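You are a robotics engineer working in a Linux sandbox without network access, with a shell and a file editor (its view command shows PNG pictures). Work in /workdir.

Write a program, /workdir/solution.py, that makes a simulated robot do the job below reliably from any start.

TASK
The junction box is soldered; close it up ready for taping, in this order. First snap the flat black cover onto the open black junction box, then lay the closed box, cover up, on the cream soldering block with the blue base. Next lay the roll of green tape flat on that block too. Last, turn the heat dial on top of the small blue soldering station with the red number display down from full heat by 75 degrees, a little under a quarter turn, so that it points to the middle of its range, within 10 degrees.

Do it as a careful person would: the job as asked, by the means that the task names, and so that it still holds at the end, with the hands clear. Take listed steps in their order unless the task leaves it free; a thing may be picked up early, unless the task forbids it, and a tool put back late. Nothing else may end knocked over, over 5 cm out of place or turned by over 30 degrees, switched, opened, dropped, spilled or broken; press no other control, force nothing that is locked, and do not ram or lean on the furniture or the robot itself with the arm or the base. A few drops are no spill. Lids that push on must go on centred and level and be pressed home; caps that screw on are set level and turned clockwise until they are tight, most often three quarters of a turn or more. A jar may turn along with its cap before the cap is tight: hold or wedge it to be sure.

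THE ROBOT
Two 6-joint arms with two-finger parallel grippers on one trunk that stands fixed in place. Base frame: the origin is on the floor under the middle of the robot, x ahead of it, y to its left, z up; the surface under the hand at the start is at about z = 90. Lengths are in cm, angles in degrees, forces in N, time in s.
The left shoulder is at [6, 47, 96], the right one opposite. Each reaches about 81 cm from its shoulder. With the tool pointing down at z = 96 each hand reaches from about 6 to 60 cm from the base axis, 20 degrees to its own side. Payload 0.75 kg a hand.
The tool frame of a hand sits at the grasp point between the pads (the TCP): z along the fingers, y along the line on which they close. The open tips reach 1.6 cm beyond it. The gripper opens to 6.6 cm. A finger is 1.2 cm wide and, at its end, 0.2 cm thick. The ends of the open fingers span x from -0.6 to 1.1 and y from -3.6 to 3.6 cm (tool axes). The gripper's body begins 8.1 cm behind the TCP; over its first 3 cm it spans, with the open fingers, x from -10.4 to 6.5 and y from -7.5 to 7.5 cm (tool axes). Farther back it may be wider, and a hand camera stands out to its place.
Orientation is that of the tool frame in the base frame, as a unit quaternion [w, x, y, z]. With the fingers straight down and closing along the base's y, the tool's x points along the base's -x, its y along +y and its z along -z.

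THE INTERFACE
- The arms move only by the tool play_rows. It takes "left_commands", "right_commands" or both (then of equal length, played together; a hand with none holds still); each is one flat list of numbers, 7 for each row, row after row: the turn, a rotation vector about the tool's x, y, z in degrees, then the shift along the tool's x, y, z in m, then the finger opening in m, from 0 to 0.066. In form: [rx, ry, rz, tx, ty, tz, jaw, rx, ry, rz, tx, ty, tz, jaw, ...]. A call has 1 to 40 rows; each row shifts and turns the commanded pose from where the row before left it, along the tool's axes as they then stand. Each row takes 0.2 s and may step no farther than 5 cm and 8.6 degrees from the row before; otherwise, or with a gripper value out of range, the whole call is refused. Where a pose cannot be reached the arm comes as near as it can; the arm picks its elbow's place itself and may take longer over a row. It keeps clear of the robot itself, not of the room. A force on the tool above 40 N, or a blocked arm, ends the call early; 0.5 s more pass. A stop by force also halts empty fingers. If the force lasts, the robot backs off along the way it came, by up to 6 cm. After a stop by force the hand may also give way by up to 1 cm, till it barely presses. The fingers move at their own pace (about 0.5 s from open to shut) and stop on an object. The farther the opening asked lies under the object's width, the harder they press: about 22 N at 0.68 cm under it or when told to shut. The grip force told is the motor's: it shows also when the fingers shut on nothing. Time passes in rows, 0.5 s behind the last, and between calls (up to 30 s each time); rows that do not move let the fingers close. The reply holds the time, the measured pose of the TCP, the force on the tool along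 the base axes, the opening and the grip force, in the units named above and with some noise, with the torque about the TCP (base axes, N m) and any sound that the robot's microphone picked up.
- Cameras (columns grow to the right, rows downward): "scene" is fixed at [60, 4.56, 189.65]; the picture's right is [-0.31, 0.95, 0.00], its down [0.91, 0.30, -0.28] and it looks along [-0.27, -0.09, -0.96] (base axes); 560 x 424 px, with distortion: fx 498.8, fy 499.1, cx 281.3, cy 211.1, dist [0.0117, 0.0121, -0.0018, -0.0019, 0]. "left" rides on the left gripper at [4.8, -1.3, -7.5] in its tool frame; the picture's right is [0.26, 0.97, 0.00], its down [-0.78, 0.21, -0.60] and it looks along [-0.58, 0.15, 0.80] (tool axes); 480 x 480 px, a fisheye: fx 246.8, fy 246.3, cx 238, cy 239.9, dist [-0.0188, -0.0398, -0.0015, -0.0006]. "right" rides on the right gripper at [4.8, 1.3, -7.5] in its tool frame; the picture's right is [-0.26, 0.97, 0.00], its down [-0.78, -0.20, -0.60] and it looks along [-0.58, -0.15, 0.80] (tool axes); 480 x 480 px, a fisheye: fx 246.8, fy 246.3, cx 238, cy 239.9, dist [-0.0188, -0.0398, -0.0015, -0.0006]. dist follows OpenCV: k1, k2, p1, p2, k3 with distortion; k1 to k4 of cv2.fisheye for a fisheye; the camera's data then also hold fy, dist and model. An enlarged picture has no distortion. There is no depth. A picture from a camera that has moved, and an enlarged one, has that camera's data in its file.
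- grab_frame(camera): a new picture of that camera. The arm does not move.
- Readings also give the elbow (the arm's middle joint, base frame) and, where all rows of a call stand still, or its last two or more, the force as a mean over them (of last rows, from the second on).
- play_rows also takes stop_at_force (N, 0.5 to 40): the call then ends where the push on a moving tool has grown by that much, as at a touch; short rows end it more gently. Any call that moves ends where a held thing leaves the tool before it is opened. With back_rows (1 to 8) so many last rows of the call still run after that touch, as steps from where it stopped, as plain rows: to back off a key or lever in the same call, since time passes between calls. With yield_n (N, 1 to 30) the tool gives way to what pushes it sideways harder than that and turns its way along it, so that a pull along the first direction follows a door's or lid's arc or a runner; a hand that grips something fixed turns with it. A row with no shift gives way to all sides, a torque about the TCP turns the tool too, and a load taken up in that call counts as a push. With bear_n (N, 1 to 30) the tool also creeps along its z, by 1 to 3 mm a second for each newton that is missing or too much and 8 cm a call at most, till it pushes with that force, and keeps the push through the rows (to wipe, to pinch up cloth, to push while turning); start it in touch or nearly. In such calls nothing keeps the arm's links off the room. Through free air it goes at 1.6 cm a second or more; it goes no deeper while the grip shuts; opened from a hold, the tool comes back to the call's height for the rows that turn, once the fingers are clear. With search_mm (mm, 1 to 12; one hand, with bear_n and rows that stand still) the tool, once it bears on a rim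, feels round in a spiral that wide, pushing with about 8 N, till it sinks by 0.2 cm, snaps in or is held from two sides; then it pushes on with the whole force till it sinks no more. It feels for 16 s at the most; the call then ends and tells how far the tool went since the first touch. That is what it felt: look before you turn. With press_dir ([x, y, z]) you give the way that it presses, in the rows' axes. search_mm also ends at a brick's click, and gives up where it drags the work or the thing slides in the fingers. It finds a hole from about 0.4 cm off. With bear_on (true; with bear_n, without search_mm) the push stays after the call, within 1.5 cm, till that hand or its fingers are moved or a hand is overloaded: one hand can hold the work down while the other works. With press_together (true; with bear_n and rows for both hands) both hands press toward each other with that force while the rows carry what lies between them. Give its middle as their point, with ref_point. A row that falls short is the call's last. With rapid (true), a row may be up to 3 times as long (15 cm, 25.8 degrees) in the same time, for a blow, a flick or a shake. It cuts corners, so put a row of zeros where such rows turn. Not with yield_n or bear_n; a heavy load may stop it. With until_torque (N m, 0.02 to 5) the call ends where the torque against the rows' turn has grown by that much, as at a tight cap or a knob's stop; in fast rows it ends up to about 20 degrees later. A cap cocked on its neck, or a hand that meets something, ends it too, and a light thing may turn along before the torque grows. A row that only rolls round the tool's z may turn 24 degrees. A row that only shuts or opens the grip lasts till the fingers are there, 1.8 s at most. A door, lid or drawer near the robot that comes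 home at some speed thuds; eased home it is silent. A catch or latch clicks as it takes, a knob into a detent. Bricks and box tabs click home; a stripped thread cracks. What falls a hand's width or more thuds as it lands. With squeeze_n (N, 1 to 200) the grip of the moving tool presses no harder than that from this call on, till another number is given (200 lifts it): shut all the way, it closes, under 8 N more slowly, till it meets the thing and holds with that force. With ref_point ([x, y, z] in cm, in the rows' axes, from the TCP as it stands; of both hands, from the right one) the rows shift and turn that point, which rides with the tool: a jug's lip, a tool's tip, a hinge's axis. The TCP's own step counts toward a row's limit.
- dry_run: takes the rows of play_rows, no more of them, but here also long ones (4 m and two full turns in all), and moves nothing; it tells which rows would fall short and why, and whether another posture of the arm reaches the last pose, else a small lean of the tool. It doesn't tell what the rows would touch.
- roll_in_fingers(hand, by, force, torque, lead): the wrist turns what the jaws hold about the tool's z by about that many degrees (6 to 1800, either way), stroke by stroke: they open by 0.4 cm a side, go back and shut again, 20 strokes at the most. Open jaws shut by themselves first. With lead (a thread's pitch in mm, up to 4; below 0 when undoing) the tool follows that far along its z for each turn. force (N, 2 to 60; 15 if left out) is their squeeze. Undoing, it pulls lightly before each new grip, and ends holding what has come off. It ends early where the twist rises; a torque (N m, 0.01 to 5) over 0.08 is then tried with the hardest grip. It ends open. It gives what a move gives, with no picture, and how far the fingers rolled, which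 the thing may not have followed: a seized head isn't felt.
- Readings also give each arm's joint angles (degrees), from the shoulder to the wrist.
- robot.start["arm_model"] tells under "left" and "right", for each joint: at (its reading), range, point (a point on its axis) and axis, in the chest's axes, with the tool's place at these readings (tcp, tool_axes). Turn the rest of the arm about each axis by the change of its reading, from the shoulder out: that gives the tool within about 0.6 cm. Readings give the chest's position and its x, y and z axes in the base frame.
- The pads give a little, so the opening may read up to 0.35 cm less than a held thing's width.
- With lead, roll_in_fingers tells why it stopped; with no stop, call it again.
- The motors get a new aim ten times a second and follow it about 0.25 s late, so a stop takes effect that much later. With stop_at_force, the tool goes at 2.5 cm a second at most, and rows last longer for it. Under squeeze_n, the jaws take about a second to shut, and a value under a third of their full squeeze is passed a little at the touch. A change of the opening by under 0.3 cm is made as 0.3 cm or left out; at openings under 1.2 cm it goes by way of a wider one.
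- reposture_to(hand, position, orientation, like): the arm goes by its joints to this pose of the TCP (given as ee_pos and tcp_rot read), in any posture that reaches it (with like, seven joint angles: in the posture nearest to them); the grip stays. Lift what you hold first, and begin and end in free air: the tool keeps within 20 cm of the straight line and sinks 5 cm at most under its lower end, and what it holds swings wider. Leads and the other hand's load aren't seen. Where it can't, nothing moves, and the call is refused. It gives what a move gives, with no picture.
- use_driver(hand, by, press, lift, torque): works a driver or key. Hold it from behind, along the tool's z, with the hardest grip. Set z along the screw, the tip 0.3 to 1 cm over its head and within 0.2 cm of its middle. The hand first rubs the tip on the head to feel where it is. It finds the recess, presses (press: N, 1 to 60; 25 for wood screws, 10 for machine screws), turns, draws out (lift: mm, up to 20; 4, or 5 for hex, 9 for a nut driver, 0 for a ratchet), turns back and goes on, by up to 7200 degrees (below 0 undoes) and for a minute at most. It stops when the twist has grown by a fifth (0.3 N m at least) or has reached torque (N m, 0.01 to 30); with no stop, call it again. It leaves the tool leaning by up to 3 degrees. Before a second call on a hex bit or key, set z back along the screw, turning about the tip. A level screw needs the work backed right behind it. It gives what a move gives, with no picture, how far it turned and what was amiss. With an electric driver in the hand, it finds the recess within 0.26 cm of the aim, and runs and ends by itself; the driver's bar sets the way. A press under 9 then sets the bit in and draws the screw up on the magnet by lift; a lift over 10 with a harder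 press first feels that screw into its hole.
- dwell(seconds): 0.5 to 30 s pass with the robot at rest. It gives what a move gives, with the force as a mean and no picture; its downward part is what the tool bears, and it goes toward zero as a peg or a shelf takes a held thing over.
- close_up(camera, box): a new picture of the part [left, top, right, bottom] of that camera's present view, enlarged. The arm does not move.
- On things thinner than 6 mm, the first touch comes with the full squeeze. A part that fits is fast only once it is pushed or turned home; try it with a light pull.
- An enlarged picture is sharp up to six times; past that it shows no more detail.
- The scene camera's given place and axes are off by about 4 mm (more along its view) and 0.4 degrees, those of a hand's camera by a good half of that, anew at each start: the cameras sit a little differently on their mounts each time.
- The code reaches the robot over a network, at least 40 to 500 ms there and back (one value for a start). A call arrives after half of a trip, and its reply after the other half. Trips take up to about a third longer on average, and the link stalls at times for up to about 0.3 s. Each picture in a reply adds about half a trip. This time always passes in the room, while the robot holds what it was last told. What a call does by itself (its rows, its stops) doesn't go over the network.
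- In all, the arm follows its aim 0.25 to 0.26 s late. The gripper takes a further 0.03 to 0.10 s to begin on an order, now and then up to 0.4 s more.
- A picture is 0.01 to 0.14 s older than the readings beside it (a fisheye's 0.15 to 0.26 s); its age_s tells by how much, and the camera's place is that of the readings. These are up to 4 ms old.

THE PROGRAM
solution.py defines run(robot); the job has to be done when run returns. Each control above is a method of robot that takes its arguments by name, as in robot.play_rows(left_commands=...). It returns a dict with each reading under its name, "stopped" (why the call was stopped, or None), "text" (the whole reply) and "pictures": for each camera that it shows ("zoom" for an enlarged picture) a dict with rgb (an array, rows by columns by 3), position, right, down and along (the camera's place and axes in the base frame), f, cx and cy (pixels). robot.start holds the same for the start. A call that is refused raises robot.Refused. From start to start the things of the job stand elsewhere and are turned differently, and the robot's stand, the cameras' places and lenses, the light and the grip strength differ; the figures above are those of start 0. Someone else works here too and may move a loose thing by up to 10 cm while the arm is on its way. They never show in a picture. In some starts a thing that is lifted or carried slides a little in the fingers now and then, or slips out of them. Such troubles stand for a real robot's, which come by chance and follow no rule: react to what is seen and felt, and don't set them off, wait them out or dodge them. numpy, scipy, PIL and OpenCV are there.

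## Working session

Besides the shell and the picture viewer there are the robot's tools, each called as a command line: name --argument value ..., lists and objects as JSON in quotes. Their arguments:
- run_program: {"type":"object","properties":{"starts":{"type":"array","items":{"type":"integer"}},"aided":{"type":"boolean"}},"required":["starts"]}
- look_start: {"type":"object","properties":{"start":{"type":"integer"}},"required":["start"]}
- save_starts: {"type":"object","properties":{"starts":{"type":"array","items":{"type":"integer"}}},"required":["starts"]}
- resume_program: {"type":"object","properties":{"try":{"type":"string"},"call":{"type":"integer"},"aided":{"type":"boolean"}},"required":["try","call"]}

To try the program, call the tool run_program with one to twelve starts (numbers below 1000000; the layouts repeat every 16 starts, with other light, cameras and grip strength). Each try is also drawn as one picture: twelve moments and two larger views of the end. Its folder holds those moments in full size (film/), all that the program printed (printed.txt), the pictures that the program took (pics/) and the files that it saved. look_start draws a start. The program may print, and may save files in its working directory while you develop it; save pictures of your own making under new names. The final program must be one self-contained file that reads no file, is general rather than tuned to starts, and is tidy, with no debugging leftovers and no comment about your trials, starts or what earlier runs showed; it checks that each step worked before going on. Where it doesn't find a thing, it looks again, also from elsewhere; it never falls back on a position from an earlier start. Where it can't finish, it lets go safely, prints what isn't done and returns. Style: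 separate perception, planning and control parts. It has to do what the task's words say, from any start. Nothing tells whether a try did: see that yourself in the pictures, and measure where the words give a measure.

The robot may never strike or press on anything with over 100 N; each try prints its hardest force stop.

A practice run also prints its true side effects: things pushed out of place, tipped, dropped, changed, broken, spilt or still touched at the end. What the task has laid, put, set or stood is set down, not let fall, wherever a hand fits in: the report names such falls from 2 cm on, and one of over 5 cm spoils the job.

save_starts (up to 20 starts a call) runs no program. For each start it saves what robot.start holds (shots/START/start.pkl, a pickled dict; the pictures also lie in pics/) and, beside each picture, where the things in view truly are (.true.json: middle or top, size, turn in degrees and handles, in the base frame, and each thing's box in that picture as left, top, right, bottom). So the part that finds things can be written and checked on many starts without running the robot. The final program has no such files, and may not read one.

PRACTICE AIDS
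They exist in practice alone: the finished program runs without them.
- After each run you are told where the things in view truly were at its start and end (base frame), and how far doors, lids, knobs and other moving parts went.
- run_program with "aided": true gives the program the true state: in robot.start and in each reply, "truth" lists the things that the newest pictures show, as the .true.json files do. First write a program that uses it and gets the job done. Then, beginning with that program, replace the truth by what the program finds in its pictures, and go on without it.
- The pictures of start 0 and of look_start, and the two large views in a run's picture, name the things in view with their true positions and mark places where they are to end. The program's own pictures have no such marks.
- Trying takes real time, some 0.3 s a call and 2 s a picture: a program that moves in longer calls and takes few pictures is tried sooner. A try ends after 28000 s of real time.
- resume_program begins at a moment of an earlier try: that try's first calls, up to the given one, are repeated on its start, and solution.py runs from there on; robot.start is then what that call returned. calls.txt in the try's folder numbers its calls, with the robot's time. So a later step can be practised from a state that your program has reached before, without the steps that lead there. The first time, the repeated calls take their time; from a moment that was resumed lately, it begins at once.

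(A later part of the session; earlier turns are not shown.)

```bash
cd /workdir && cat src/p6_eyes.py && cat src/p4_belief.py
```

```text
# ======================================================================================
# Perception: looking
# ======================================================================================


class Eyes:
    """Takes pictures and keeps the belief up to date with them."""

    def __init__(self, robot, belief):
        self.robot, self.belief = robot, belief
        self.scene = View("scene", robot.start["pictures"]["scene"])

    def view(self, camera):
        view = View(camera, self.robot.grab_frame(camera=camera)["pictures"][camera])
        if camera == "scene":
            self.scene = view
        return view

    def close_up(self, points):
        """An enlarged scene picture round the points."""
        pixels = self.scene.pixels(apply(inverse(self.belief.camera_pose(self.scene)), points))
        half = max(9.0, *(np.ptp(pixels, axis=0) / 2 + 10) / (4, 3)) * np.array([4, 3])
        middle = np.clip((pixels.min(0) + pixels.max(0)) / 2, half, self.scene.size - half)
        box = np.r_[middle - half, middle + half].astype(int).tolist()
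        return View("scene", self.robot.close_up(camera="scene", box=box)["pictures"]["zoom"], self.scene.white)

    def find_fingers(self, side):
        """Fit a hand camera's mount to its fingers. The lighter of two pictures hides dark things behind them."""
        picture = self.robot.grab_frame(camera=side)["pictures"][side]
        lighter = np.maximum(picture["rgb"], self.robot.start["pictures"][side]["rgb"])
        self.belief.observe(View(side, {**picture, "rgb": lighter}), {side + " fingers": loose(0, 0)})

    def survey(self, names, camera="scene"):
        """Confirm or find the things with one camera. Return those that are missing."""
        belief, view = self.belief, self.view(camera)
        if camera in SIDES:
            belief.observe(view)
        verdicts = {name: self._verify(name, self._closer(view, name, belief.pose(name)))
                    for name in names if name in belief.things}
        hidden = {name: belief.pose(name) for name in verdicts if verdicts[name] == "unclear"}
        lost = [name for name in names if verdicts.get(name) != "there"]
        belief.lose(*lost)
        for name in lost:
            if not self._find(name, view) and name in hidden:
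                belief.put(name, hidden[name], lying(0.3, 4))
        return [name for name in names if name not in belief.things]

    def find_box_under_cover(self):
        """Near its last place, an open box on which the cover lies loose looks like a closed one."""
        belief = self.belief
        if "box" in belief.last_places and self._find("closed box", self.scene):
            if np.linalg.norm(belief.pose("closed box")[:2, 3] - belief.last_places["box"]) < 3:
                belief.put("box", belief.pose("closed box"), lying(0.3, 4))
            belief.forget("closed box")

    def map_clutter(self):
        self.belief.clutter = self._from_above(self.scene).clutter(self.belief.bodies())

    def unsure_ground(self, side):
        """The cells that a hand's camera does not show as bare bench."""
        return self._from_above(self.view(side)).not_bench()

    def _from_above(self, view):
        return TopView(view, self.belief.camera_pose(view))

    def _closer(self, view, name, pose):
        return self.close_up(apply(pose, corners_of(SHAPES[name]))) if view.camera == "scene" else view

    def _find(self, name, view):
        def hits(pose):
            self.belief.put(name, *self._resting(name, pose, self.belief.camera_pose(view)[:3, 3]))
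            return self.belief.try_out(closer, name).hits

        for pose in self._from_above(view).candidates(name, self.belief.last_places.get(name)):
            if view.camera in SIDES and self.belief.clutter[cells(pose[:3, 3])] > PANEL_HEIGHT:
                continue
            closer = self._closer(view, name, pose)
            if name in ("box", "closed box"):  # A dark neighbour can pass for the gland.
                pose = max(pose, pose @ upright((0, 0, 0), 180), key=hits)
            if hits(pose) and self._verify(name, closer) == "there":
                return True
            self.belief.forget(name)
        return False

    def _verify(self, name, view):
        saved = self.belief.mean, self.belief.cov.copy()
        unconfirmed, matches = self.belief.observe(view, {name: lying(0.2, 1.6)})
        self.last_likeness = self._from_above(view).likeness(name, self.belief.pose(name))  # DEV
        if not unconfirmed and self._from_above(view).likeness(name, self.belief.pose(name)) > 0.7:
            return "there"
        self.belief.mean, self.belief.cov = saved
        return "gone" if refutes(matches[name]) else "unclear"

    def _resting(self, name, pose, eye):
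        """The pose and its spread for a thing seen as if on the bench, once it rests on what is under it."""
        if name in Belief.BACKDROPS:
            return pose, lying(1.5, 3)
        heights, sole = self.belief.tops(name), sole_of(name, -0.4)
        for _ in range(2):
            under = heights[cells(apply(pose, sole))]
            *slope, foot = optimize.linprog([0, 0, 1], A_ub=-(sole + UP), b_ub=-under, bounds=(None, None)).x
            pose = shifted(pose, (eye - pose[:3, 3]) * (BENCH + foot - pose[2, 3]) / (eye[2] - pose[2, 3]))
        if np.ptp(under) < 0.1:
            return pose, lying(1.5, 3)
        return nudged(pose, np.r_[0, 0, 0, np.degrees(np.arctan([slope[1], -slope[0], 0]))]), loose(0.5, 6)

    def dial_angle(self):
        """Where the dial's white mark points, counter-clockwise from the middle of its range, or None."""
        view = self.close_up(apply(self.belief.pose("station"), SHAPES["station"][1].corners))
        self.belief.observe(view, {"station": lying(0.03, 0.2)})
        seen = inverse(self.belief.camera_pose(view)) @ self.belief.pose("station")
        grid = np.insert(np.mgrid[-80:81, -80:81].T * 0.03, 2, DIAL_HEIGHT, axis=-1)
        light = np.exp(view.sample("light", view.pixels(apply(seen, grid))))
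        labels, count = ndimage.label(light > np.percentile(light, (50, 99.5)).mean())
        for patch in (grid[labels == label][:, :2] for label in range(1, count + 1)):
            spreads, axes = np.linalg.eigh(np.cov(patch.T, bias=True))
            along = axes[:, 1] @ patch.mean(0)
            if np.allclose(12 * spreads, (0.1, 2.0), rtol=0.4, atol=0.12) and abs(abs(along) - 1.08) < 0.5:
                self.last_pivot = patch.mean(0) - 1.08 * axes[:, 1] * np.sign(along), np.sqrt(12 * spreads)  # DEV
                return float(heading_of(axes[:, 1] * along))
        return None


# ======================================================================================
# Perception: one joint estimate of things, cameras and arms
# ======================================================================================

# parent: None for a thing that stands free, else the hand or the thing that it rides on.
Thing = namedtuple("Thing", "shape parent anchor")
Outline = namedtuple("Outline", "name colour points pixels normals")
# blanks: outline points that cannot be judged.
Match = namedtuple("Match", "hits misses blanks")


def lying(shift, swing):
    """The spread of a pose that is level and at a known height."""
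    return np.array([shift, shift, 0.005, 0.02, 0.02, swing])


def loose(shift, swing):
    return np.array([shift] * 3 + [swing] * 3)


def pinched(shift, swing, axis):
    """The spread of a pose that can only slide between two jaws and swivel about their axis."""
    return np.r_[shift * np.sqrt(1.01 - axis ** 2), swing * np.sqrt(0.01 + axis ** 2)]


def flaw(match):
    return (match.misses + 0.4 * match.blanks) / match.hits if match.hits >= 10 else np.inf


def refutes(match):
    return match.misses >= max(12, 1.5 * match.hits)


class Belief:
    """A Gaussian over the things' poses, the cameras' mounts and the arms' joint errors."""

    BACKDROPS = ("block", "station")

    def __init__(self, start):
        self.mean, self.cov, self.slots, self.things = np.zeros(0), np.zeros((0, 0)), {}, {}
        self.chains = {side: Chain(start, side) for side in SIDES}
        self.mounts, self.joints, self.loads, self.last_places = {}, {}, {}, {}
        self.clutter, self.random = np.zeros(MAP.shape[:2]), np.random.default_rng(0)
        self._reset("scene camera", [0.4, 0.4, 0.8, 0.4, 0.4, 0.4])
        for side, chain in self.chains.items():
            self.mounts[side] = inverse(chain.tool) @ View(side, start["pictures"][side]).pose
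            self._reset(side + " camera", loose(0.25, 0.3))
            self._reset(side + " flange", loose(0.15, 0.2))
            self._reset(side + " offsets", [1.5, 2.0, 2.0, 3.0, 3.0, 2.5])
            self._reset(side + " sag", [0.01, 0.15, 0.3, 0.6, 0.5, 0.01])
            self.set_posture(side, chain.rest, start[side + "_finger_gap"])

    def _reset(self, name, spread):
        if name not in self.slots:
            self.slots[name] = slice(len(self.mean), len(self.mean) + 6)
            self.mean, self.cov = np.pad(self.mean, (0, 6)), np.pad(self.cov, (0, 6))
        slot = self.slots[name]
        self.mean[slot] = self.cov[slot] = self.cov[:, slot] = 0
        self.loosen(name, spread)

    def loosen(self, name, spread):
        self.cov[self.slots[name], self.slots[name]] += np.diag(np.square(spread))

    def put(self, name, pose, spread, parent=None):
        """Take it that the thing is at that pose in the base frame, and from now on rides on parent."""
        anchor = inverse(self.pose(parent)) @ pose if parent else pose
        self.things[name] = Thing(SHAPES[name], parent, anchor)
        self._reset(name, spread)

    def forget(self, *names):
        self.things = {name: thing for name, thing in self.things.items() if name not in names}

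    def lose(self, *names):
        """Forget the things, all but where they were last."""
        self.last_places.update({name: self.pose(name)[:2, 3] for name in names if name in self.things})
        self.forget(*names)

    def held_by(self, side):
        return next((name for name, thing in self.things.items() if name in SHAPES and thing.parent == side), None)

    def standing(self):
        return [name for name, thing in self.things.items() if not thing.parent]

    def bodies(self, *left_out):
        """The corners of each convex part of the standing things, but for the named ones."""
        return [apply(self.pose(name), corners_of([part]))
                for name in self.standing() if name not in left_out for part in SHAPES[name]]

    def tops(self, *left_out):
        """A map of the heights of the standing things, but for the named ones."""
        heights = [footprint(corners) * (corners[:, 2].max() - BENCH) for corners in self.bodies(*left_out)]
        return np.max([0 * self.clutter, *heights], axis=0)

    def ground(self, *left_out):
        """The same with the unknown things that clutter the bench."""
        return np.maximum(self.tops(*left_out), self.clutter)

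    def play(self, name, shift, swing):
        """The spread of a move of that size, as far as the thing is free to make it."""
        pose, hand = self.pose(name), self.things[name].parent
        if hand:
            return loose(0.04, 0.6) + pinched(shift, swing, self.pose(hand)[:3, 1] @ pose[:3, :3])
        if tilt_of(pose) > 3:
            return loose(0.04 + shift, 0.6 + swing)
        return lying(0.04 + min(shift, 0.2), 0.6 + min(swing, 3.5))

    def set_posture(self, side, joints, gap):
        way = np.linalg.norm(joints - self.joints.get(side, joints))
        self.loosen(side + " flange", loose(0.012, 0.03) * np.sqrt(way))
        self.joints[side], self.loads[side] = joints, self.chains[side].weight_torques(joints)
        self.things[side + " fingers"] = Thing(finger_shape(gap), side, np.eye(4))
        self._reset(side + " fingers", loose(0.01, 0.05))
        self._reset(side, loose(0.025, 0.08))

    def pose(self, name, state=None):
        """The pose of a thing, or the true pose of a hand's tool, in the base frame."""
        state = self.mean if state is None else state
        if name in SIDES:
            joints = self.joints[name] + self._joint_error(name, self.loads[name], state)
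            base = nudged(self.chains[name].forward(joints), state[self.slots[name + " flange"]])
        else:
            _, parent, base = self.things[name]
            base = self.pose(parent, state) @ base if parent else base
        return nudged(base, state[self.slots[name]])

    def _joint_error(self, side, load, state):
        return state[self.slots[side + " offsets"]] + state[self.slots[side + " sag"]] * load

    def joints_for(self, side, pose, near):
        """The joint readings at which the tool truly is at the pose."""
        chain = self.chains[side]
        true = chain.solve(pose @ inverse(nudged(np.eye(4), self.mean[self.slots[side + " flange"]])), near)
        rough = true - self._joint_error(side, chain.weight_torques(true), self.mean)
        return true - self._joint_error(side, chain.weight_torques(rough), self.mean)

    def camera_pose(self, view, state=None):
        state = self.mean if state is None else state
        given = self.pose(view.camera, state) @ self.mounts[view.camera] if view.camera in SIDES else view.pose
        return nudged(given, state[self.slots[view.camera + " camera"]])

    def observe(self, view, *doubts):
        """Refine the estimate with a picture. Return the things in doubt that it does not confirm, and how
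        well each thing's outline matched.

        Each of doubts gives spreads by which certain things may have moved, the smallest first; a later one
        has to fit clearly better. The picture is used only if it confirms all these things."""
        fits = []
        for rank, spreads in enumerate(doubts or [{}]):
            mean, cov, matches = self._fit_sound(view, spreads)
            flaws = {name: flaw(matches[name]) + 0.15 * rank for name in spreads}
            fits.append((max(flaws.values(), default=0), rank, flaws, mean, cov, matches))
            if min(fits)[0] <= 0.15 * (rank + 1):
                break
        _, _, flaws, mean, cov, matches = min(fits)
        self.last_rank = min(fits)[1], [f[5] for f in fits]  # DEV
        unconfirmed = [name for name in flaws if flaws[name] > 0.55]
        if not unconfirmed:
            self.mean, self.cov = mean, cov
        return unconfirmed, matches

    def try_out(self, view, name):
        """How well the thing's outline can be matched to the picture. The estimate is left as it is."""
        return self._fit(view, [name])[2][name]

    def _fit_sound(self, view, spreads):
        """A fit with those spreads added, which leaves out any other thing that does not match."""
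        saved = self.cov.copy()
        for name, spread in spreads.items():
            self.loosen(name, spread)
        names = [name for name, thing in self.things.items() if thing.parent in (None, view.camera)]
        mean, cov, matches = self._fit(view, names)
        sound = [name for name, match in matches.items() if match.misses <= max(0.6 * match.hits, 2)]
        if len(sound) < len(matches) and set(spreads) <= set(sound):
            mean, cov, better = self._fit(view, sound)
            matches.update(better)
        self.cov = saved
        return mean, cov, matches

    def _fit(self, view, names):
        """Seek edges near the predicted outlines and solve for the state, in ever narrower bands."""
        root = np.linalg.cholesky(self.cov + 1e-10 * np.eye(len(self.mean)))
        change = np.zeros(len(root))
        if view.camera in SIDES:
            change += self._rough(view, [name for name in self.standing() if name in names], None, root)
            held = self.held_by(view.camera)
            change += self._rough(view, [held], held, root) if held in names else 0
        matches = {name: Match(0, 0, 0) for name in names}
        for band in (18, 12, 8, 5, 3, 2, 2):
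            state = self.mean + root @ change
            outlines = self._outlines(view, names, state)
            if not outlines:
                return self.mean, self.cov, matches
            owners = np.array([o.name for o in outlines for _ in o.points])
            slopes, scales = self._slopes(view, outlines, state)
            slopes = slopes @ root
            noise = np.hypot(0.25, 0.015 * scales)
            reach = np.minimum(3 * np.linalg.norm(slopes, axis=1), band) + 2 * noise
            ends = np.cumsum([len(o.points) for o in outlines])
            offsets, strengths = np.hstack([view.edges(o.colour, o.pixels, o.normals, part)
                                            for o, part in zip(outlines, np.split(reach, ends))])
            crowding = np.maximum((owners[:, None] == owners).sum(1) / 20, 1)
            slack = np.maximum(1.5 * noise, reach / 4)
            wanted = offsets + slopes @ change
            for widening in (4, 2, 1, 1, 1):
                misfit = (wanted - slopes @ change) / (widening * slack)
                weights = ramp(strengths, 0.05, 0.2) / (1 + misfit ** 2) ** 2 / (crowding * noise ** 2)
                information = np.eye(len(change)) + slopes.T @ (weights[:, None] * slopes)
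                change = np.linalg.solve(information, slopes.T @ (weights * wanted))
        hit = (np.abs(wanted - slopes @ change) < 0.5 + 3 * noise) & (strengths > 0.08)
        blank = np.hstack([view.blanks(o.colour, o.pixels, o.normals) for o in outlines])
        for name in names:
            matches[name] = Match(*(int(kind[owners == name].sum()) for kind in (hit, ~hit & ~blank, ~hit & blank)))
        self.last_fit = (outlines, hit, blank, change @ change)  # DEV
        return self.mean + root @ change, root @ np.linalg.solve(information, root.T), matches

    def _outlines(self, view, names, state):
        """The stretches of the named things' outlines that nothing known hides."""
        seen_from = inverse(self.camera_pose(view, state))
        parts = []
        for name, thing in self.things.items():
            pose = seen_from @ self.pose(name, state)
            for part in thing.shape:
                corners = apply(pose, part.corners)
                if unit(corners.mean(0))[2] > 0.1:
                    margin = (part.bevel + 0.03) / np.linalg.norm(corners.mean(0))
                    parts.append((name, part, pose, margin, *silhouette(corners, part.bevel, 5 / view.focal[0])))
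        outlines = []
        for rank, (name, part, pose, _, points, normals, _) in enumerate(parts):
            if name not in names or part.colour not in view.contrast:
                continue
            pixels = view.pixels(points)
            free = view.holds(pixels, 4)
            for index, (owner, other, _, margin, _, _, planes) in enumerate(parts):
                over = other.colour == part.colour or (index > rank and other.colour in (None, *view.contrast))
                if index != rank and (over if owner == name else owner not in self.BACKDROPS):
                    blur = 0 if owner == name and other.colour == part.colour else 3 / view.focal[0]
                    free &= (unit(points) @ planes.T).max(1) > margin + blur
            if free.any():
                outward = unit(view.pixels(points + 0.01 * normals) - pixels)
                outlines.append(Outline(name, part.colour, apply(inverse(pose), points[free]), pixels[free],
                                        outward[free]))
        return outlines

    def _rates(self, function, names, state):
        """The derivative of a function of the state, which depends only on what the names stand for."""
        slots = set()
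        for name in names:
            while name:
                slots |= {key for key in self.slots if key == name or key.startswith(name + " ")}
                name = self.things[name].parent if name in self.things else None
        value = function(state)
        rates = np.zeros((len(value), len(state)))
        for index in (i for key in slots for i in range(len(state))[self.slots[key]]):
            moved = state.copy()
            moved[index] += 1e-4
            rates[:, index] = (function(moved) - value) / 1e-4
        return rates

    def _slopes(self, view, outlines, state):
        """How the outline points move along their normals with the state, and their pixels per cm."""
        names = {o.name for o in outlines}
        normals = np.vstack([o.normals for o in outlines])

        def in_camera(state):
            seen_from = inverse(self.camera_pose(view, state))
            poses = {name: seen_from @ self.pose(name, state) for name in names}
            return np.vstack([apply(poses[o.name], o.points) for o in outlines])

        slopes = self._rates(lambda s: (view.pixels(in_camera(s)) * normals).sum(1), names | {view.camera}, state)
        return slopes, view.focal[0] / np.linalg.norm(in_camera(state), axis=1)

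    def _rough(self, view, names, pivot, root):
        """Where a group of things is poorly known as the camera sees it: the change of state, in units of
        the spread, that best lays their outlines over their colours. The group turns about the pivot
        thing, or else about the camera."""
        camera = self.camera_pose(view)

        def seen(state):
            return inverse(self.camera_pose(view, state)) @ (self.pose(pivot, state) if pivot else camera)

        centre = seen(self.mean)
        rates = self._rates(lambda state: difference(centre, seen(state)), [view.camera, pivot], self.mean) @ root
        prior = rates @ rates.T
        if np.trace(prior[:3, :3]) < 0.4:
            return np.zeros(len(root))
        outlines = self._outlines(view, names, self.mean)
        best, spread = np.zeros(6), prior
        for count, depth in ((4000, 7), (1500, 5), (1000, 4), (1000, 3)):
            guesses = np.vstack([best, self.random.multivariate_normal(best, spread, count)])
            poses = np.tile(np.eye(4), (len(guesses), 1, 1))
            poses[:, :3, :3] = Rotation.from_rotvec(guesses[:, 3:], degrees=True).as_matrix()
            poses[:, :3, 3] = guesses[:, :3]
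            scores = -0.1 * (guesses * np.linalg.solve(prior, guesses.T).T).sum(1)
            for o in outlines:
                pixels = view.pixels(apply(centre @ poses @ inverse(camera @ centre) @ self.pose(o.name), o.points))
                inner, outer = (view.share(o.colour, pixels + k * depth * o.normals) for k in (-0.7, 1))
                scores += ((inner - outer) * view.holds(pixels, depth)).sum(1)
            good = guesses[np.argsort(-scores)[:25]]
            best, spread = good[0], 0.7 * np.cov(good.T) + 0.002 * prior
        return rates.T @ np.linalg.solve(prior, best)
```

```bash
cd /workdir && cat src/p0_head.py src/p7_plan.py src/p8_control.py
```

```text
"""Close a junction box, lay it and a roll of tape on a soldering block, and turn a heat dial down.

Perception fits shape models to the pictures and keeps one joint estimate of the things, the
cameras and the arms' reading errors. Planning picks grasps and places that are in reach and clear.
Control drives the soft arms. The job at the end strings these together and checks every step.
"""
from collections import namedtuple
from functools import cache, partial
from itertools import dropwhile, product

import cv2
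import numpy as np
from numpy.lib.stride_tricks import sliding_window_view
from scipy import ndimage, optimize
from scipy.spatial.transform import Rotation

# ======================================================================================
# Planning. Costs add up; 1 is a slight drawback, UNFIT rules a choice out.
# ======================================================================================

UNFIT = 1000.0
RISKY = 60.0
REGRASP_COST = 6.0
CRUISE_HEIGHT = 18.0
HOVER = 1.8

# pose: of the tool in the thing's frame. width: what the shut fingers then read.
Grasp = namedtuple("Grasp", "pose opening width cost")
Places = namedtuple("Places", "poses costs")
Transfer = namedtuple("Transfer", "cost name side grasp place")


@cache
def grasps_of(name):
    """The tape is taken by its wall, the others across their width, and the open box also by its gland."""
    leans = (-8, 0, 10, 18, 26, 33, 40, 47)
    if name == "tape":
        wall = TAPE_RADIUS - TAPE_BORE
        asides = np.array([1, -1]) * (TAPE_BORE + wall / 2 + 0.1)
        return [Grasp(upright((0, 0, 0), heading) @ hand_pose(0, lean, (0.025 * lean - 0.5, aside, 0.5)),
                      wall + room, wall, (lean / 25) ** 2 + 2 * (2.2 - room))
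                for heading, aside, lean, room in product(range(0, 360, 30), asides, leans[1:-1], (2.2, 1.4))]
    width, height = {"cover": (3.85, 0.08), "box": (3.6, 0.4), "closed box": (3.75, 0.5)}[name]
    grasps = [Grasp(hand_pose(heading, lean, (along, 0, height + max(0.004 * lean, -0.017 * lean))),
                    width + room, width, ((lean - 12) / 30) ** 2 + along ** 2 + 3 * (1.4 - room))
              for heading, lean, along, room in product((0, 180), leans, (0, 1, -1, 2, -2), (1.4, 0.8))]
    if name == "box":
        grasps += [Grasp(hand_pose(180, lean, (4.9, 0, 0.3)), 2.6, 1.2, 5) for lean in leans[1:-1]]
        grasps += [Grasp(hand_pose(0, lean, (4.2, 0, 0.4)), 2.6, 1.2, 5) for lean in leans[:3]]
    return grasps


def hand_points(opening):
    """Points round the fingers and the body of a hand, and the cost of each cm that they reach into a thing."""
    sections = [(1.57, -0.12, 0.84, 0.18), (0.8, -0.4, 1.0, 0.55), (0.0, -0.7, 1.15, 0.9),
                (-1.4, -1.2, 1.4, 1.55), (-4.0, -2.2, 2.8, 3.0)]
    fingers = [[(x, side * (opening / 2 + y + margin), z) for z, low, high, y in sections
                for x in (low - margin, high) for side in (1, -1)] for margin in (0.1, 0.7)]
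    body = [(x, side * y, z) for side in (1, -1) for x, y, z in
            [(6.8, 2.5, -7.0), (3.2, 5.0, -7.3), (3.2, 8.3, -7.3), (-3.0, 8.3, -7.3), (3.2, 9.5, -8.0),
             (-6.0, 3.0, -7.3), (-11.0, 3.0, -7.3), (4.0, 4.5, -14.0), (4.0, 4.5, -21.0)]]
    parts = (*fingers, body)
    return np.vstack(parts), np.repeat((8.0, 0.7, 3.0), [len(part) for part in parts])


def intrusion(ground, points):
    """How deep, up to 1 cm, the points lie in the bench or in what stands on it."""
    return np.clip(ground[cells(points)] + BENCH - points[..., 2], 0, 1)


def posture_costs(chain, poses):
    elbow, wrist, roll = chain.bends(poses)
    return ((np.maximum(50 - elbow, 0) / 11) ** 2 + (np.maximum(38 - wrist, 0) / 10) ** 2 + (roll / 80) ** 2
            + UNFIT * ((elbow < 22) | (wrist < 17) | (wrist > 118) | (np.abs(roll) > 125)))


def grasp_costs(belief, ground, name, poses, grasps=None):
    """The cost of having hold of the thing, by hand, pose of the thing and grasp."""
    grasps = grasps or grasps_of(name)
    costs = np.zeros((len(SIDES), len(poses), len(grasps)))
    for index, grasp in enumerate(grasps):
        tools = poses @ grasp.pose
        raised = frame(UP * 2.5) @ tools
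        points, weights = hand_points(grasp.opening)
        costs[:, :, index] = [posture_costs(belief.chains[side], raised) for side in SIDES]
        costs[:, :, index] += intrusion(ground, apply(tools, points)) @ weights + grasp.cost / 2
    return costs


def crowding(ground, name, poses):
    """The cost of laying the thing at each of the poses, from what stands under it or close by."""
    under, *near = (intrusion(ground, apply(poses, sole_of(name, margin) + UP * 0.3)).max(-1)
                    for margin in (0.5, 1.2, 1.9))
    return UNFIT * (under > 0) + 1.5 * sum(near)


def places_from(poses, costs):
    return Places(poses[costs < max(UNFIT, costs.min() + 1)], costs[costs < max(UNFIT, costs.min() + 1)])


def seats_on(box_poses):
    """Both ways round of the cover on each box."""
    seats = np.array([COVER_SEAT, COVER_SEAT @ upright((0, 0, 0), 180)])
    poses = (box_poses.reshape(-1, 1, 4, 4) @ seats).reshape(-1, 4, 4)
    return Places(poses, np.zeros(len(poses)))


def bench_places(ground, name, near):
    """Free places on the bench round a pose."""
    poses = np.array([upright((near[0, 3] + x, near[1, 3] + y, BENCH), heading_of(near[:3, 0]) + heading)
                      for x, y, heading in product(range(-12, 13, 3), range(-21, 22, 3), range(0, 360, 30))])
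    return places_from(poses, crowding(ground, name, poses) + 0.08 * apart(poses, near))


def block_places(belief, ground, name):
    """Places well inside the block's top: the tape's toward the nearer end, the box's clear of that."""
    block = belief.pose("block")
    ends = apply(block, [(5.2, 0, 0), (-5.2, 0, 0)])
    sign = 1 - 2 * np.argmin(np.min([np.linalg.norm(ends - c.shoulder, axis=1) for c in belief.chains.values()], 0))
    local = np.array([upright((x, y, BLOCK_TOP[2]), heading) for x, y, heading in
                      product(np.arange(-6, 6.1, 1), np.arange(-2, 2.1, 1), range(0, 360, 15))])
    sole = apply(local, sole_of(name, 0.0))[..., :2]
    margin = (BLOCK_TOP[:2] - np.abs(sole)).min((1, 2))
    costs = UNFIT * (margin < 0.5) + 2 * np.maximum(1.6 - margin, 0) + crowding(ground, name, block @ local)
    if name != "tape":
        room = np.linalg.norm(sole - (5.2 * sign, 0), axis=-1).min(1) - TAPE_RADIUS
        costs += 4 * np.clip(1.8 - room, 0, 5)
    return places_from(block @ local, costs + 0.1 * apart(local, np.eye(4)))


class Planner:
    """Chooses the hand, the grasp and the place for each transfer, and shuns repeating a grasp."""

    def __init__(self, belief):
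        self.belief, self.tried = belief, []

    def shun(self, transfer):
        self.tried.append((transfer.side, self.belief.pose(transfer.name) @ transfer.grasp.pose))

    def closing(self):
        """The next transfer: the cover onto the box, or first the box to a better spot."""
        belief = self.belief
        box, cover, bare = belief.pose("box"), belief.pose("cover"), belief.ground("box", "cover")
        stops = bench_places(belief.ground("box"), "box", box)
        covering = (grasp_costs(belief, bare, "cover", levelled(cover, BENCH)[None])
                    + grasp_costs(belief, bare, "cover", seats_on(stops.poses).poses)).min((0, 2))
        onward = self._onward_costs(bare, "closed box", np.concatenate([box[None], stops.poses]),
                                    block_places(belief, bare, "closed box"))
        cramped = 3 * np.maximum(9 - apart(stops.poses, cover), 0)
        costs = stops.costs + REGRASP_COST + covering.reshape(-1, 2).min(1) + onward[1:] + cramped
        direct, aside = self._best("cover", seats_on(box), bare), self._best("box", Places(stops.poses, costs))
        later = min(onward[0], onward.min() + 2 * REGRASP_COST)
        flipping = direct.cost * tilt_of(cover) / 30
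        rides_on_box = belief.tops("cover", "block")[cells(cover[:3, 3])] > 0
        return direct if direct.cost + later + flipping <= aside.cost or rides_on_box else aside

    def to_block(self, name):
        """The next transfer of the thing: onto the block, or first to a better spot on the bench."""
        ground = self.belief.ground(name)
        places = block_places(self.belief, ground, name)
        direct = self._best(name, places)
        if direct.cost < 2 * REGRASP_COST:
            return direct
        stops = bench_places(ground, name, self.belief.pose(name))
        costs = stops.costs + REGRASP_COST + self._onward_costs(ground, name, stops.poses, places)
        return min(direct, self._best(name, Places(stops.poses, costs)), key=lambda transfer: transfer.cost)

    def place_for(self, side, grasp, places, ground):
        """The best of the places for what the hand holds, as it holds it now."""
        name = self.belief.held_by(side)
        grasp = grasp._replace(pose=inverse(self.belief.pose(name)) @ self.belief.pose(side))
        costs = grasp_costs(self.belief, ground, name, places.poses, [grasp])[SIDES.index(side), :, 0]
        return places.poses[np.argmin(costs + places.costs)]

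    def _best(self, name, places, ground_there=None):
        """The cheapest way to take the thing from where it lies to one of the places with a single grasp."""
        pose, ground, grasps = self.belief.pose(name), self.belief.ground(name), grasps_of(name)
        costs = (grasp_costs(self.belief, ground, name, pose[None]) + places.costs[:, None]
                 + grasp_costs(self.belief, ground if ground_there is None else ground_there, name, places.poses))
        for side, tried in self.tried:
            distances = np.array([difference(tried, pose @ grasp.pose) / loose(2, 20) for grasp in grasps])
            costs[SIDES.index(side)] += 2 * np.exp(-np.square(distances).sum(1))
        side, place, grasp = np.unravel_index(np.argmin(costs), costs.shape)
        return Transfer(costs.min(), name, SIDES[side], grasps[grasp], places.poses[place])

    def _onward_costs(self, ground, name, poses, places):
        """For each pose, the cost of taking the thing from there to the best of the places."""
        ending = (grasp_costs(self.belief, ground, name, places.poses) + places.costs[:, None]).min(1, keepdims=True)
        return (grasp_costs(self.belief, ground, name, poses) + ending).min((0, 2))


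def plan_carry(chain, ground, name, held, start, end):
    """Tool poses on a low, clear way from start to end for a thing held at that pose in the tool's frame."""
    points, weights = hand_points(4.0)
    sole = apply(held, sole_of(name, 0.8) - UP * 1.2)
    points, weights = np.vstack([points, sole]), np.r_[weights, np.full(len(sole), 4.0)]
    across = unit(np.cross(UP, end[:3, 3] - start[:3, 3]))
    lowest = max(start[2, 3], end[2, 3])

    def way(rise, detour):
        first, last = (shifted(pose, UP * (lowest + rise - pose[2, 3])) for pose in (start, end))
        return [first, *(shifted(pose, across * detour) for pose in chain.line(first, last, (0.3, 0.7))), last]

    def cost(choice):
        stops = way(*choice)
        poses = np.array([p for a, b in zip(stops, stops[1:]) for p in chain.line(a, b, np.linspace(0, 1, 9))])
        return ((intrusion(ground, apply(poses, points)) @ weights).max() + posture_costs(chain, poses).max()
                + 1.5 * choice[0] + 0.1 * abs(choice[1]))

    return way(*min(product((0, 0.8, 1.6, 2.6, 4), (0, 2, -2, 4, -4, 7, -7, 10, -10)), key=cost)) + [end]


def overhead(chain, pose):
    """A pose high over the given one, from which the hand travels clear of everything on the bench."""
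    return chain.within_reach(shifted(pose, UP * max(BENCH + CRUISE_HEIGHT - pose[2, 3], 0)))


def parking_pose(chain):
    """A pose beside the bench, out of the scene camera's way."""
    return hand_pose(0, 0, (chain.shoulder[0] + 15, 0.85 * chain.shoulder[1], BENCH + 26))


def lookouts(chain):
    """Poses from which a hand camera looks over the bench."""
    headings = -np.sign(chain.shoulder[1]) * np.array([55, 30, 10])
    return [hand_pose(h, 25, chain.shoulder * (1, 1, 0) + 54 * toward(h) + UP * (BENCH + 19)) for h in headings]


def plan_dial(belief):
    """The hand for the dial, and its axes for pushing the dial's bar with shut fingertips."""
    station = belief.pose("station")

    def cost(choice):
        side, heading, lean = choice
        tools = np.array([station @ hand_pose(heading, lean, (1.5, -1, DIAL_HEIGHT + rise)) for rise in (-1, 1.5)])
        return posture_costs(belief.chains[side], tools).max() + ((heading - 45) / 15) ** 2 + (lean / 40) ** 2

    side, heading, lean = min(product(SIDES, range(20, 56, 5), range(30, 66, 2)), key=cost)
    return side, hand_pose(heading, lean, (0, 0, 0))


def dial_touch(station, hand, angle, radius):
    """The tool's pose when its fingertips touch the right face of the dial's bar, at that angle of the dial
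    and that far along the bar. hand is the tool's pose in the station's axes, its tips at the origin."""
    tips = apply(hand, list(product((-0.12, 0.84), (-0.18, 0.18), (1.57,))))
    leading = tips[np.argmax(tips @ toward(angle + 90))] * (1, 1, 0)
    touch = radius * toward(angle) - DIAL_BAR_WIDTH / 2 * toward(angle + 90)
    return station @ shifted(hand, touch - leading + UP * (PANEL_HEIGHT + 0.95))


# ======================================================================================
# Control
# ======================================================================================


class Setback(Exception):
    """A step did not go as planned."""


class Arm:
    """Drives one soft arm to true poses, aiming each joint ahead by the lag that its friction causes."""

    # Each joint's reading less its aim, after the angle has fallen and after it has risen. The lags are
    # learnt on the way, within a leeway: more than that comes from a touch.
    LAGS = np.array([[0.15, 1.85, 0.4, 0.3, 0.45, 0.1], [-0.15, -0.5, -0.5, 0.1, -0.05, -0.1]])
    LEEWAY = np.array([[1.0, 1.0, 1.2, 1.2, 1.0, 1.0], [1.0, 0.55, 1.2, 1.2, 1.0, 1.0]])
    STIFFNESS = np.radians([260, 260, 400, 50, 50, 50])

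    def __init__(self, robot, belief, side):
        self.robot, self.belief, self.side, self.chain = robot, belief, side, belief.chains[side]
        self.lags, self.sounds = self.LAGS.copy(), ""
        self._read(robot.start)
        self.aim, self.rest, self.jaw = self.joints, self.joints, FULL_GAP

    @property
    def pose(self):
        return self.belief.pose(self.side)

    def _read(self, reply):
        w, x, y, z = reply[self.side + "_tcp_rot"]
        read = frame(reply[self.side + "_ee_pos"], Rotation.from_quat([x, y, z, w]).as_matrix())
        self.joints = self.chain.solve(read, np.array(reply[self.side + "_joint angles"])[Chain.MOVING])
        self.gap, self.reply = reply[self.side + "_finger_gap"], reply
        self.sounds += str(reply.get("heard", ""))
        self.belief.set_posture(self.side, self.joints, self.gap)

    def _play(self, aims, **options):
        poses = [self.chain.forward(aim) for aim in [self.aim, *aims]]
        steps = [difference(a, b) for a, b in zip(poses, poses[1:])]
        for first in range(0, len(steps), 40):
            rows = [[*step[3:], *step[:3] / 100, self.jaw / 100] for step in steps[first:first + 40]]
            self._read(self.robot.play_rows(**{self.side + "_commands": np.ravel(rows).tolist()}, **options))
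            self.aim = aims[first + len(rows) - 1]
            trouble = self.reply["stopped"] or next((key for key in self.reply if "out of reach" in key), None)
            if trouble:
                self.aim = self.rest = self.joints
                raise Setback(f"the {self.side} arm stopped: {trouble}")

    def _follow(self, path, learn):
        """Lead the joint readings along the path."""
        aims, aim, at, rising, moved = [], self.aim, self.joints, np.zeros(6, int), np.zeros(6, bool)
        for joints in path:
            moving = np.abs(joints - at) > 0.03
            rising, at, moved = np.where(moving, joints > at, rising), np.where(moving, joints, at), moved | moving
            goal = np.where(moving, joints - self.lags[rising, range(6)], aim)
            step = difference(self.chain.forward(aim), self.chain.forward(goal))
            count = int(max(np.linalg.norm(step[:3]) / 4.5, np.linalg.norm(step[3:]) / 8)) + 1
            aims += list(np.linspace(aim, goal, count + 1)[1:])
            aim = goal
        self._play(aims + [aim])
        self.rest = self.joints
        if learn:
            self.lags[rising, range(6)] += 0.7 * moved * (self.joints - aim - self.lags[rising, range(6)])
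            self.lags = np.clip(self.lags, self.LAGS - self.LEEWAY, self.LAGS + self.LEEWAY)

    def move(self, *poses, speed=15.0, touching=False):
        """Go through the poses on straight lines, at about that speed in cm/s, and slow down at the end."""
        path, start = [self.joints], self.pose
        for index, pose in enumerate(poses, 1):
            step = difference(start, pose)
            count = int(max(np.linalg.norm(step[:3]) / (0.2 * speed), np.linalg.norm(step[3:]) / 6)) + 1
            easing = [count - 0.45, count - 0.15] if index == len(poses) and count > 1 else []
            for between in self.chain.line(start, pose, np.r_[1:count, easing, count] / count):
                path.append(self.belief.joints_for(self.side, between, path[-1]))
            start = pose
        self._follow(path[1:], learn=speed <= 6 and not touching)

    def settle(self, pose, across=0.08, height=0.15, tries=6):
        """Go to the pose and correct until the tool is that near to it."""
        for _ in range(tries):
            error = self.pose[:3, 3] - pose[:3, 3]
            if (np.linalg.norm(error[:2]) < across and abs(error[2]) < height
                    and np.linalg.norm(difference(pose, self.pose)[3:]) < 1.5):
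                return
            self.move(pose, speed=4)

    def grip(self, jaw):
        self.jaw = jaw
        self._play([self.aim] * 2)

    def press(self, force):
        """From a touch, bear straight down with that force. The joints' give is allowed for, so that the
        tool does not push sideways."""
        torques = self.chain.torques(self.joints, -UP * force)
        goal = self.rest - self.lags.mean(0) + torques / self.STIFFNESS
        self._play(list(np.linspace(self.aim, goal, 5)[1:]) + [goal])
```

```bash
cd /workdir && cat src/p1_geometry.py src/p2_shapes.py src/p3_view.py
```

```text
# ======================================================================================
# Geometry. Lengths are in cm, angles in degrees, poses are 4 x 4 matrices.
# ======================================================================================

UP = np.array([0.0, 0.0, 1.0])

# The cells of a map of the bench.
CELL = 0.25
MAP_LOW, MAP_HIGH = np.array([16.0, -44.0]), np.array([92.0, 56.0])
MAP = np.stack(np.meshgrid(*(np.arange(a, b, CELL) for a, b in zip(MAP_LOW, MAP_HIGH)), indexing="ij"), -1)


def unit(v):
    v = np.asarray(v, float)
    return v / np.maximum(np.linalg.norm(v, axis=-1, keepdims=True), 1e-12)


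def wrap(angle, period=360.0):
    return (angle + period / 2) % period - period / 2


def toward(heading):
    return np.array([np.cos(np.radians(heading)), np.sin(np.radians(heading)), 0.0])


def heading_of(v):
    return np.degrees(np.arctan2(v[..., 1], v[..., 0]))


def angle_between(a, b):
    return np.degrees(np.arccos(np.clip((unit(a) * unit(b)).sum(-1), -1, 1)))


def turn(rotvec):
    return cv2.Rodrigues(np.radians(np.asarray(rotvec, float)))[0]


def turn_vector(matrix):
    return np.degrees(Rotation.from_matrix(matrix).as_rotvec())


def frame(position=(0, 0, 0), axes=np.eye(3)):
    pose = np.eye(4)
    pose[:3, :3], pose[:3, 3] = axes, position
    return pose


def upright(position, heading):
    return frame(position, turn(UP * heading))


def levelled(pose, height):
    return upright((*pose[:2, 3], height), heading_of(pose[:3, 0]))


def inverse(pose):
    return frame(-pose[:3, :3].T @ pose[:3, 3], pose[:3, :3].T)


def apply(pose, points):
    """The points as moved by a pose, or by each of a stack of poses."""
    origin = pose[:3, 3] if pose.ndim == 2 else pose[..., None, :3, 3]
    return np.asarray(points, float) @ pose[..., :3, :3].swapaxes(-1, -2) + origin


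def shifted(pose, shift):
    return frame(pose[:3, 3] + shift, pose[:3, :3])


def nudged(pose, change):
    """The pose after a shift and a turn (six numbers) along its own axes."""
    return pose @ frame(change[:3], turn(change[3:]))


def tilt_of(pose):
    return angle_between(pose[:3, 2], UP)


def apart(first, second):
    """The distance between two poses, seen from above."""
    return np.linalg.norm(first[..., :2, 3] - second[..., :2, 3], axis=-1)


def difference(start, end):
    """The shift and turn (six numbers, along the axes of start) that lead from start to end."""
    step = inverse(start) @ end
    return np.r_[step[:3, 3], turn_vector(step[:3, :3])]


def proper(axes):
    return Rotation.from_matrix(np.array(axes).T).as_matrix()


def cells(points):
    index = np.rint((points[..., :2] - MAP_LOW) / CELL).astype(int)
    return tuple(np.clip(index[..., axis], 0, MAP.shape[axis] - 1) for axis in (0, 1))


def disc(radius):
    return cv2.getStructuringElement(cv2.MORPH_ELLIPSE, (2 * round(radius / CELL) + 1,) * 2)


def footprint(points):
    hull = cv2.convexHull(np.stack(cells(points)[::-1], -1).astype(np.int32))
    return cv2.fillConvexPoly(np.zeros(MAP.shape[:2], np.uint8), hull, 1)


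class Chain:
    """The kinematics of one arm, as its motors read it."""

    MOVING = [0, 1, 3, 4, 5, 6]

    def __init__(self, start, side):
        model = start["arm_model"][side]
        chest = frame(start["chest position"], proper(start["chest axes"]))
        self.rest = np.array(model["at"])[self.MOVING]
        self.points = apply(chest, model["point"])[self.MOVING]
        self.axes = unit(np.array(model["axis"])[self.MOVING]) @ chest[:3, :3].T
        self.tool = chest @ frame(model["tcp"], proper(model["tool_axes"]))
        self.shoulder = self.points[1]
        stations = [self.shoulder, self.points[2], self.points[4], self.tool[:3, 3]]
        self.upper, self.fore, self.hand = np.linalg.norm(np.diff(stations, axis=0), axis=1)

    def links(self, joints):
        """The tool's pose, and a point on each joint's axis with that axis."""
        motion, points, axes = np.eye(4), [], []
        for point, axis, angle in zip(self.points, self.axes, joints - self.rest):
            points.append(apply(motion, point))
            axes.append(motion[:3, :3] @ axis)
            swing = turn(axis * angle)
            motion = motion @ frame(point - swing @ point, swing)
        return motion @ self.tool, np.array(points), np.array(axes)

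    def forward(self, joints):
        return self.links(joints)[0]

    def solve(self, pose, near):
        """The joint angles nearest to the given ones that put the tool at the pose, or close to it."""
        joints = np.array(near, float)
        for _ in range(40):
            tool, points, axes = self.links(joints)
            error = np.r_[pose[:3, 3] - tool[:3, 3],
                          self.hand * np.radians(turn_vector(pose[:3, :3] @ tool[:3, :3].T))]
            if np.abs(error).max() < 1e-4:
                break
            rates = np.hstack([np.cross(axes, tool[:3, 3] - points), self.hand * axes])
            step = np.degrees(np.linalg.solve(rates @ rates.T + 0.01 * np.eye(6), rates @ error))
            joints += step * min(1.0, 10 / np.abs(step).max())
        return joints

    def torques(self, joints, force):
        """The joint torques (N m) with which the tool exerts the force."""
        tool, points, axes = self.links(joints)
        return np.cross(axes, tool[:3, 3] - points) @ force / 100

    def weight_torques(self, joints):
        """Roughly, the torques (N m) of the arm's own weight about its joints."""
        tool, points, axes = self.links(joints)
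        centres = [0.3 * points[1] + 0.7 * points[2], points[2:4].mean(0), points[3:5].mean(0),
                   apply(tool, (0, 0, -15)), apply(tool, (-1.5, 0, -9))]
        torques = np.zeros(6)
        for link, (weight, centre) in enumerate(zip((8, 3.5, 4, 2, 6), centres), 2):
            torques[:link] -= weight * np.cross(axes[:link], centre - points[:link])[:, 2] / 100
        return torques

    def bends(self, poses):
        """How far the elbow and the wrist are from straight, and the roll from its middle, at tool poses."""
        span = poses[..., :3, 3] - self.hand * poses[..., :3, 2] - self.shoulder
        line, length = unit(span), np.linalg.norm(span, axis=-1, keepdims=True)
        along = np.minimum((length ** 2 + self.upper ** 2 - self.fore ** 2) / (2 * length), self.upper)
        upper = along * line + np.sqrt(self.upper ** 2 - along ** 2) * unit(UP - line * line[..., 2:])
        fore = unit(span - upper)
        roll = wrap(heading_of(poses[..., :3, 1]) - 90 - heading_of(span))
        return angle_between(upper, fore), angle_between(fore, poses[..., :3, 2]), roll

    def line(self, start, end, shares):
        """Tool poses on the straight line between two, turning the way that the roll joint can go."""
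        bearings = [heading_of(pose[:3, 3] - self.hand * pose[:3, 2] - self.shoulder) for pose in (start, end)]
        swivel = wrap(bearings[1] - bearings[0]) + self.bends(end)[2] - self.bends(start)[2]
        rest = turn_vector(start[:3, :3].T @ turn(-UP * swivel) @ end[:3, :3])
        return [frame(start[:3, 3] + share * (end[:3, 3] - start[:3, 3]),
                      turn(UP * share * swivel) @ start[:3, :3] @ turn(share * rest)) for share in shares]

    def within_reach(self, pose):
        """The pose, drawn in toward the shoulder as far as the elbow needs."""
        inward = unit((self.shoulder - pose[:3, 3] + self.hand * pose[:3, 2]) * (1, 1, 0))
        poses = np.array([shifted(pose, inward * way) for way in range(30)])
        return poses[np.argmax(self.bends(poses)[0] >= 28)]


# ======================================================================================
# Shapes. Each is a list of convex parts in the thing's own frame, z = 0 at its foot.
# ======================================================================================

BENCH = 90.0
FULL_GAP = 6.6
SIDES = ("left", "right")

# colour: the contrast that marks the part's outline, or None for a part that only hides others.
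Part = namedtuple("Part", "corners bevel colour")


def slab(length, width, low, high, colour, bevel=0.0, corner=0.0, middle=0.0):
    corner = max(corner, bevel)
    ring = [np.array([middle + sx * (length / 2 - corner), sy * (width / 2 - corner), 0])
            + (corner - bevel) * toward(90 * quarter + angle)
            for quarter, (sx, sy) in enumerate([(1, 1), (-1, 1), (-1, -1), (1, -1)])
            for angle in ((0, 45, 90) if corner > bevel else (45,))]
    return Part(np.array([p + UP * z for p in ring for z in (low + bevel, high - bevel)]), bevel, colour)


def drum(radius, low, high, colour, sides=36, pose=np.eye(4)):
    corners = [radius * toward(360 * k / sides) + UP * z for k in range(sides) for z in (low, high)]
    return Part(apply(pose, corners), 0.0, colour)


def finger_shape(gap):
    """Both fingers in the tool's frame, each from sections given as z, x range and y range."""
    pieces = [("dark", (1.57, (-0.12, 0.84), (0.0, 0.18)), (-1.4, (-1.22, 1.42), (0.31, 1.55))),
              (None, (-1.2, (-1.2, 1.45), (0.25, 1.55)), (-6.5, (-3.0, 2.0), (0.6, 3.2))),
              (None, (-4.0, (-1.0, 2.8), (0.7, 3.0)), (-8.0, (-2.0, 2.8), (0.7, 3.0)))]
    return [Part(np.array([(x, sign * (gap / 2 + y), z) for z, xs, ys in sections for x in xs for y in ys]),
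                 0.0, colour) for colour, *sections in pieces for sign in (1, -1)]


def corners_of(shape):
    return np.vstack([part.corners + part.bevel * np.sign(part.corners - part.corners.mean(0)) for part in shape])


def hand_pose(heading, lean, tip):
    """The tool leaning toward the heading and closing level across it, the fingertips' low edge at tip."""
    axes = turn(UP * heading) @ turn((0, -lean, 0)) @ np.diag([-1.0, 1.0, -1.0])
    return frame(np.array(tip) - axes @ FINGERTIP, axes)


FINGERTIP = np.array([0.84, 0.0, 1.57])
COVER_SEAT = frame((0, 0, 1.37))
TAPE_RADIUS, TAPE_BORE = 3.1, 1.75
BLOCK_TOP = np.array([10.0, 6.0, 2.0])
PANEL_HEIGHT, DIAL_HEIGHT, DIAL_BAR_WIDTH = 7.5, 9.5, 1.05

BOX = [slab(7.0, 3.6, 0, 1.65, "dark", bevel=0.19, corner=0.42),
       drum(0.67, 3.2, 4.94, "dark", sides=12, pose=frame((0, 0, 0.76), turn((0, 90, 0))))]
COVER = [slab(7.3, 3.9, 0.35, 0.7, "dark", bevel=0.1), slab(6.4, 3.0, 0, 0.35, None)]
SHAPES = {
    "box": BOX,
    "cover": COVER,
    "closed box": BOX + [COVER[0]._replace(corners=apply(COVER_SEAT, COVER[0].corners))],
    "tape": [drum(TAPE_RADIUS, 0, 1.9, "green wall"), drum(TAPE_RADIUS, 1.88, 1.9, "green top")],
    "block": [slab(23, 15, 0, 0.42, "blue", bevel=0.2), slab(20.6, 12.5, 0.4, BLOCK_TOP[2], None)],
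    "station": [slab(15, 14, 0.3, 7.45, "blue wall", bevel=0.56, middle=3.5),
                slab(14.3, 13.3, 7.48, PANEL_HEIGHT, "slate", middle=3.5),
                slab(4.2, 10.0, PANEL_HEIGHT, 10.3, None, middle=6.5), drum(2.8, PANEL_HEIGHT, DIAL_HEIGHT, None, 12)],
}


# ======================================================================================
# Perception: pictures
# ======================================================================================


def ramp(values, zero, one):
    return np.clip((values - zero) / (one - zero), 0, 1).astype(np.float32)


class View:
    """One picture, with its camera model and its colours taken against those of the bench."""

    LEVELS = {"dark": (0.22, 0.4), "black": (0.4, 0.9), "blue": (0.1, 0.3), "cream": (0.0, 0.2),
              "slate": (-0.2, -0.1)}

    def __init__(self, camera, picture, white=None):
        self.camera = camera
        self.focal = np.array([picture["f"], picture.get("fy", picture["f"])])
        self.centre = np.array([picture["cx"], picture["cy"]])
        self.distortion = picture.get("dist")
        self.fisheye = picture.get("model") == "fisheye"
        self.pose = frame(picture["position"], proper([picture[k] for k in ("right", "down", "along")]))
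        self.size = np.array(picture["rgb"].shape[1::-1])
        levels = np.log(cv2.GaussianBlur(picture["rgb"].astype(np.float32), (0, 0), 0.7) + 25)
        self.white = self._bench_colour(levels) if white is None else white
        red, green, blue = np.moveaxis(levels - self.white, -1, 0)
        light = (red + green + blue) / 3
        greenness = 2 * (green - np.maximum(red, blue))
        self.contrast = {"light": light, "dark": -light, "black": -light, "blue": blue - red, "green": greenness,
                         "cream": 3 * (red - blue), "red": red - np.maximum(green, blue)}
        # Glossy faces act as mirrors when seen at a slant: walls from above, and tops from a hand.
        if camera in SIDES:
            self.contrast |= {"blue wall": blue - red, "green wall": greenness, "slate": red - blue}
        else:
            self.contrast |= {"green top": greenness, "slate": red - blue - light / 2}

    @staticmethod
    def _bench_colour(levels):
        """The commonest of the brighter, nearly grey colours."""
        colours = levels[::4, ::4].reshape(-1, 3)
        grey = colours[np.ptp(colours, axis=1) <= max(0.25, np.percentile(np.ptp(colours, axis=1), 30))]
        light = grey.mean(1)
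        return np.median(grey[light > np.percentile(light, 90) - 0.3], axis=0)

    def pixels(self, points):
        """Where points, given in the camera's frame, lie in the picture."""
        x, y, z = np.moveaxis(points, -1, 0)
        if self.fisheye:
            radius = np.hypot(x, y) + 1e-9
            angle = np.minimum(np.arctan2(radius, z), 1.35)
            scale = angle * np.polyval([*self.distortion[::-1], 1], angle ** 2) / radius
            x, y = x * scale, y * scale
        else:
            x, y = x / np.maximum(z, 1e-3), y / np.maximum(z, 1e-3)
            if self.distortion is not None:
                k1, k2, p1, p2, k3 = self.distortion
                r2 = x * x + y * y
                scale = np.polyval([k3, k2, k1, 1], r2)
                x, y = (x * scale + 2 * p1 * x * y + p2 * (r2 + 2 * x * x),
                        y * scale + 2 * p2 * x * y + p1 * (r2 + 2 * y * y))
        return np.stack([x, y], -1) * self.focal + self.centre

    def holds(self, pixels, margin=0):
        inside = ((pixels >= margin) & (pixels <= self.size - 1 - margin)).all(-1)
        if self.fisheye:
            inside &= np.linalg.norm(pixels - self.centre, axis=-1) < 0.97 * self.focal[0] - margin
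        return inside

    def sample(self, colour, pixels):
        pixels = np.array(pixels, np.float32, ndmin=3)
        return cv2.remap(self.contrast[colour], pixels, None, cv2.INTER_LINEAR, borderMode=cv2.BORDER_REPLICATE)

    def share(self, colour, pixels):
        """From 0 to 1, how clearly the pixels have that colour."""
        return ramp(self.sample(colour, pixels), *self.LEVELS.get(colour, (0.15, 0.4)))

    def edges(self, colour, pixels, normals, reach):
        """Along each normal, the offset and the strength of the best step out of that colour."""
        steps = np.arange(-np.ceil(reach.max()) - 2, np.ceil(reach.max()) + 2.1, 0.5)
        line = pixels[:, None] + normals[:, None] * steps[:, None]
        beside = (normals[:, ::-1] * (1, -1))[:, None]
        profile = sum(self.sample(colour, line + k * beside) for k in (-1, 0, 1)) / 3
        fall, steps = profile[:, :-4] - profile[:, 4:], steps[2:-2]
        best = 1 + np.argmax((fall * np.exp(-0.5 * (steps / (reach[:, None] + 1)) ** 4))[:, 1:-1], axis=1)
        before, peak, after = (fall[np.arange(len(best)), best + k] for k in (-1, 0, 1))
        between = 0.5 * (before - after) / np.minimum(before - 2 * peak + after, -1e-6)
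        return steps[best] + 0.5 * np.clip(between, -1, 1), peak

    def blanks(self, colour, pixels, normals):
        """Where an outline cannot show: that colour lies on both sides, or glare turns the step round."""
        inner, outer = (self.share(colour, pixels + k * normals)[0] for k in (-3, 4))
        before, after = (self.sample(colour, pixels + k * normals)[0] for k in (-2, 2))
        return (np.minimum(inner, outer) > 0.5) | (after - before > 0.1) & (colour == "dark")


def silhouette(corners, bevel, spacing):
    """Of a convex part in a camera's frame: points on its outline, their outward normals, and the
    planes through the camera that bound it. The spacing is an angle in radians."""
    rays = unit(corners)
    middle = unit(rays.mean(0))
    for _ in range(20):
        if (rays @ middle).min() > 0.1:
            break
        middle = unit(middle + 0.15 * rays[np.argmin(rays @ middle)])
    across = np.linalg.svd(middle[None])[2][1:]
    flat = rays @ across.T / np.maximum(rays @ middle, 0.02)[:, None]
    order = cv2.convexHull((1000 * flat).astype(np.float32), returnPoints=False).ravel()
    starts, ends = corners[order], corners[np.roll(order, -1)]
    planes = unit(np.cross(starts, ends))
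    planes *= -np.sign((planes @ rays.mean(0)).sum())
    run = np.r_[0, np.cumsum(np.linalg.norm(unit(starts) - unit(ends), axis=1))]
    marks = np.arange(spacing / 2, run[-1], spacing)
    edge = np.searchsorted(run, marks) - 1
    share = (marks - run[edge]) / np.diff(run)[edge]
    near, far = share * np.linalg.norm(starts[edge], axis=1), (1 - share) * np.linalg.norm(ends[edge], axis=1)
    points = starts[edge] + (near / (near + far))[:, None] * (ends - starts)[edge]
    return points + bevel * planes[edge], planes[edge], planes
```

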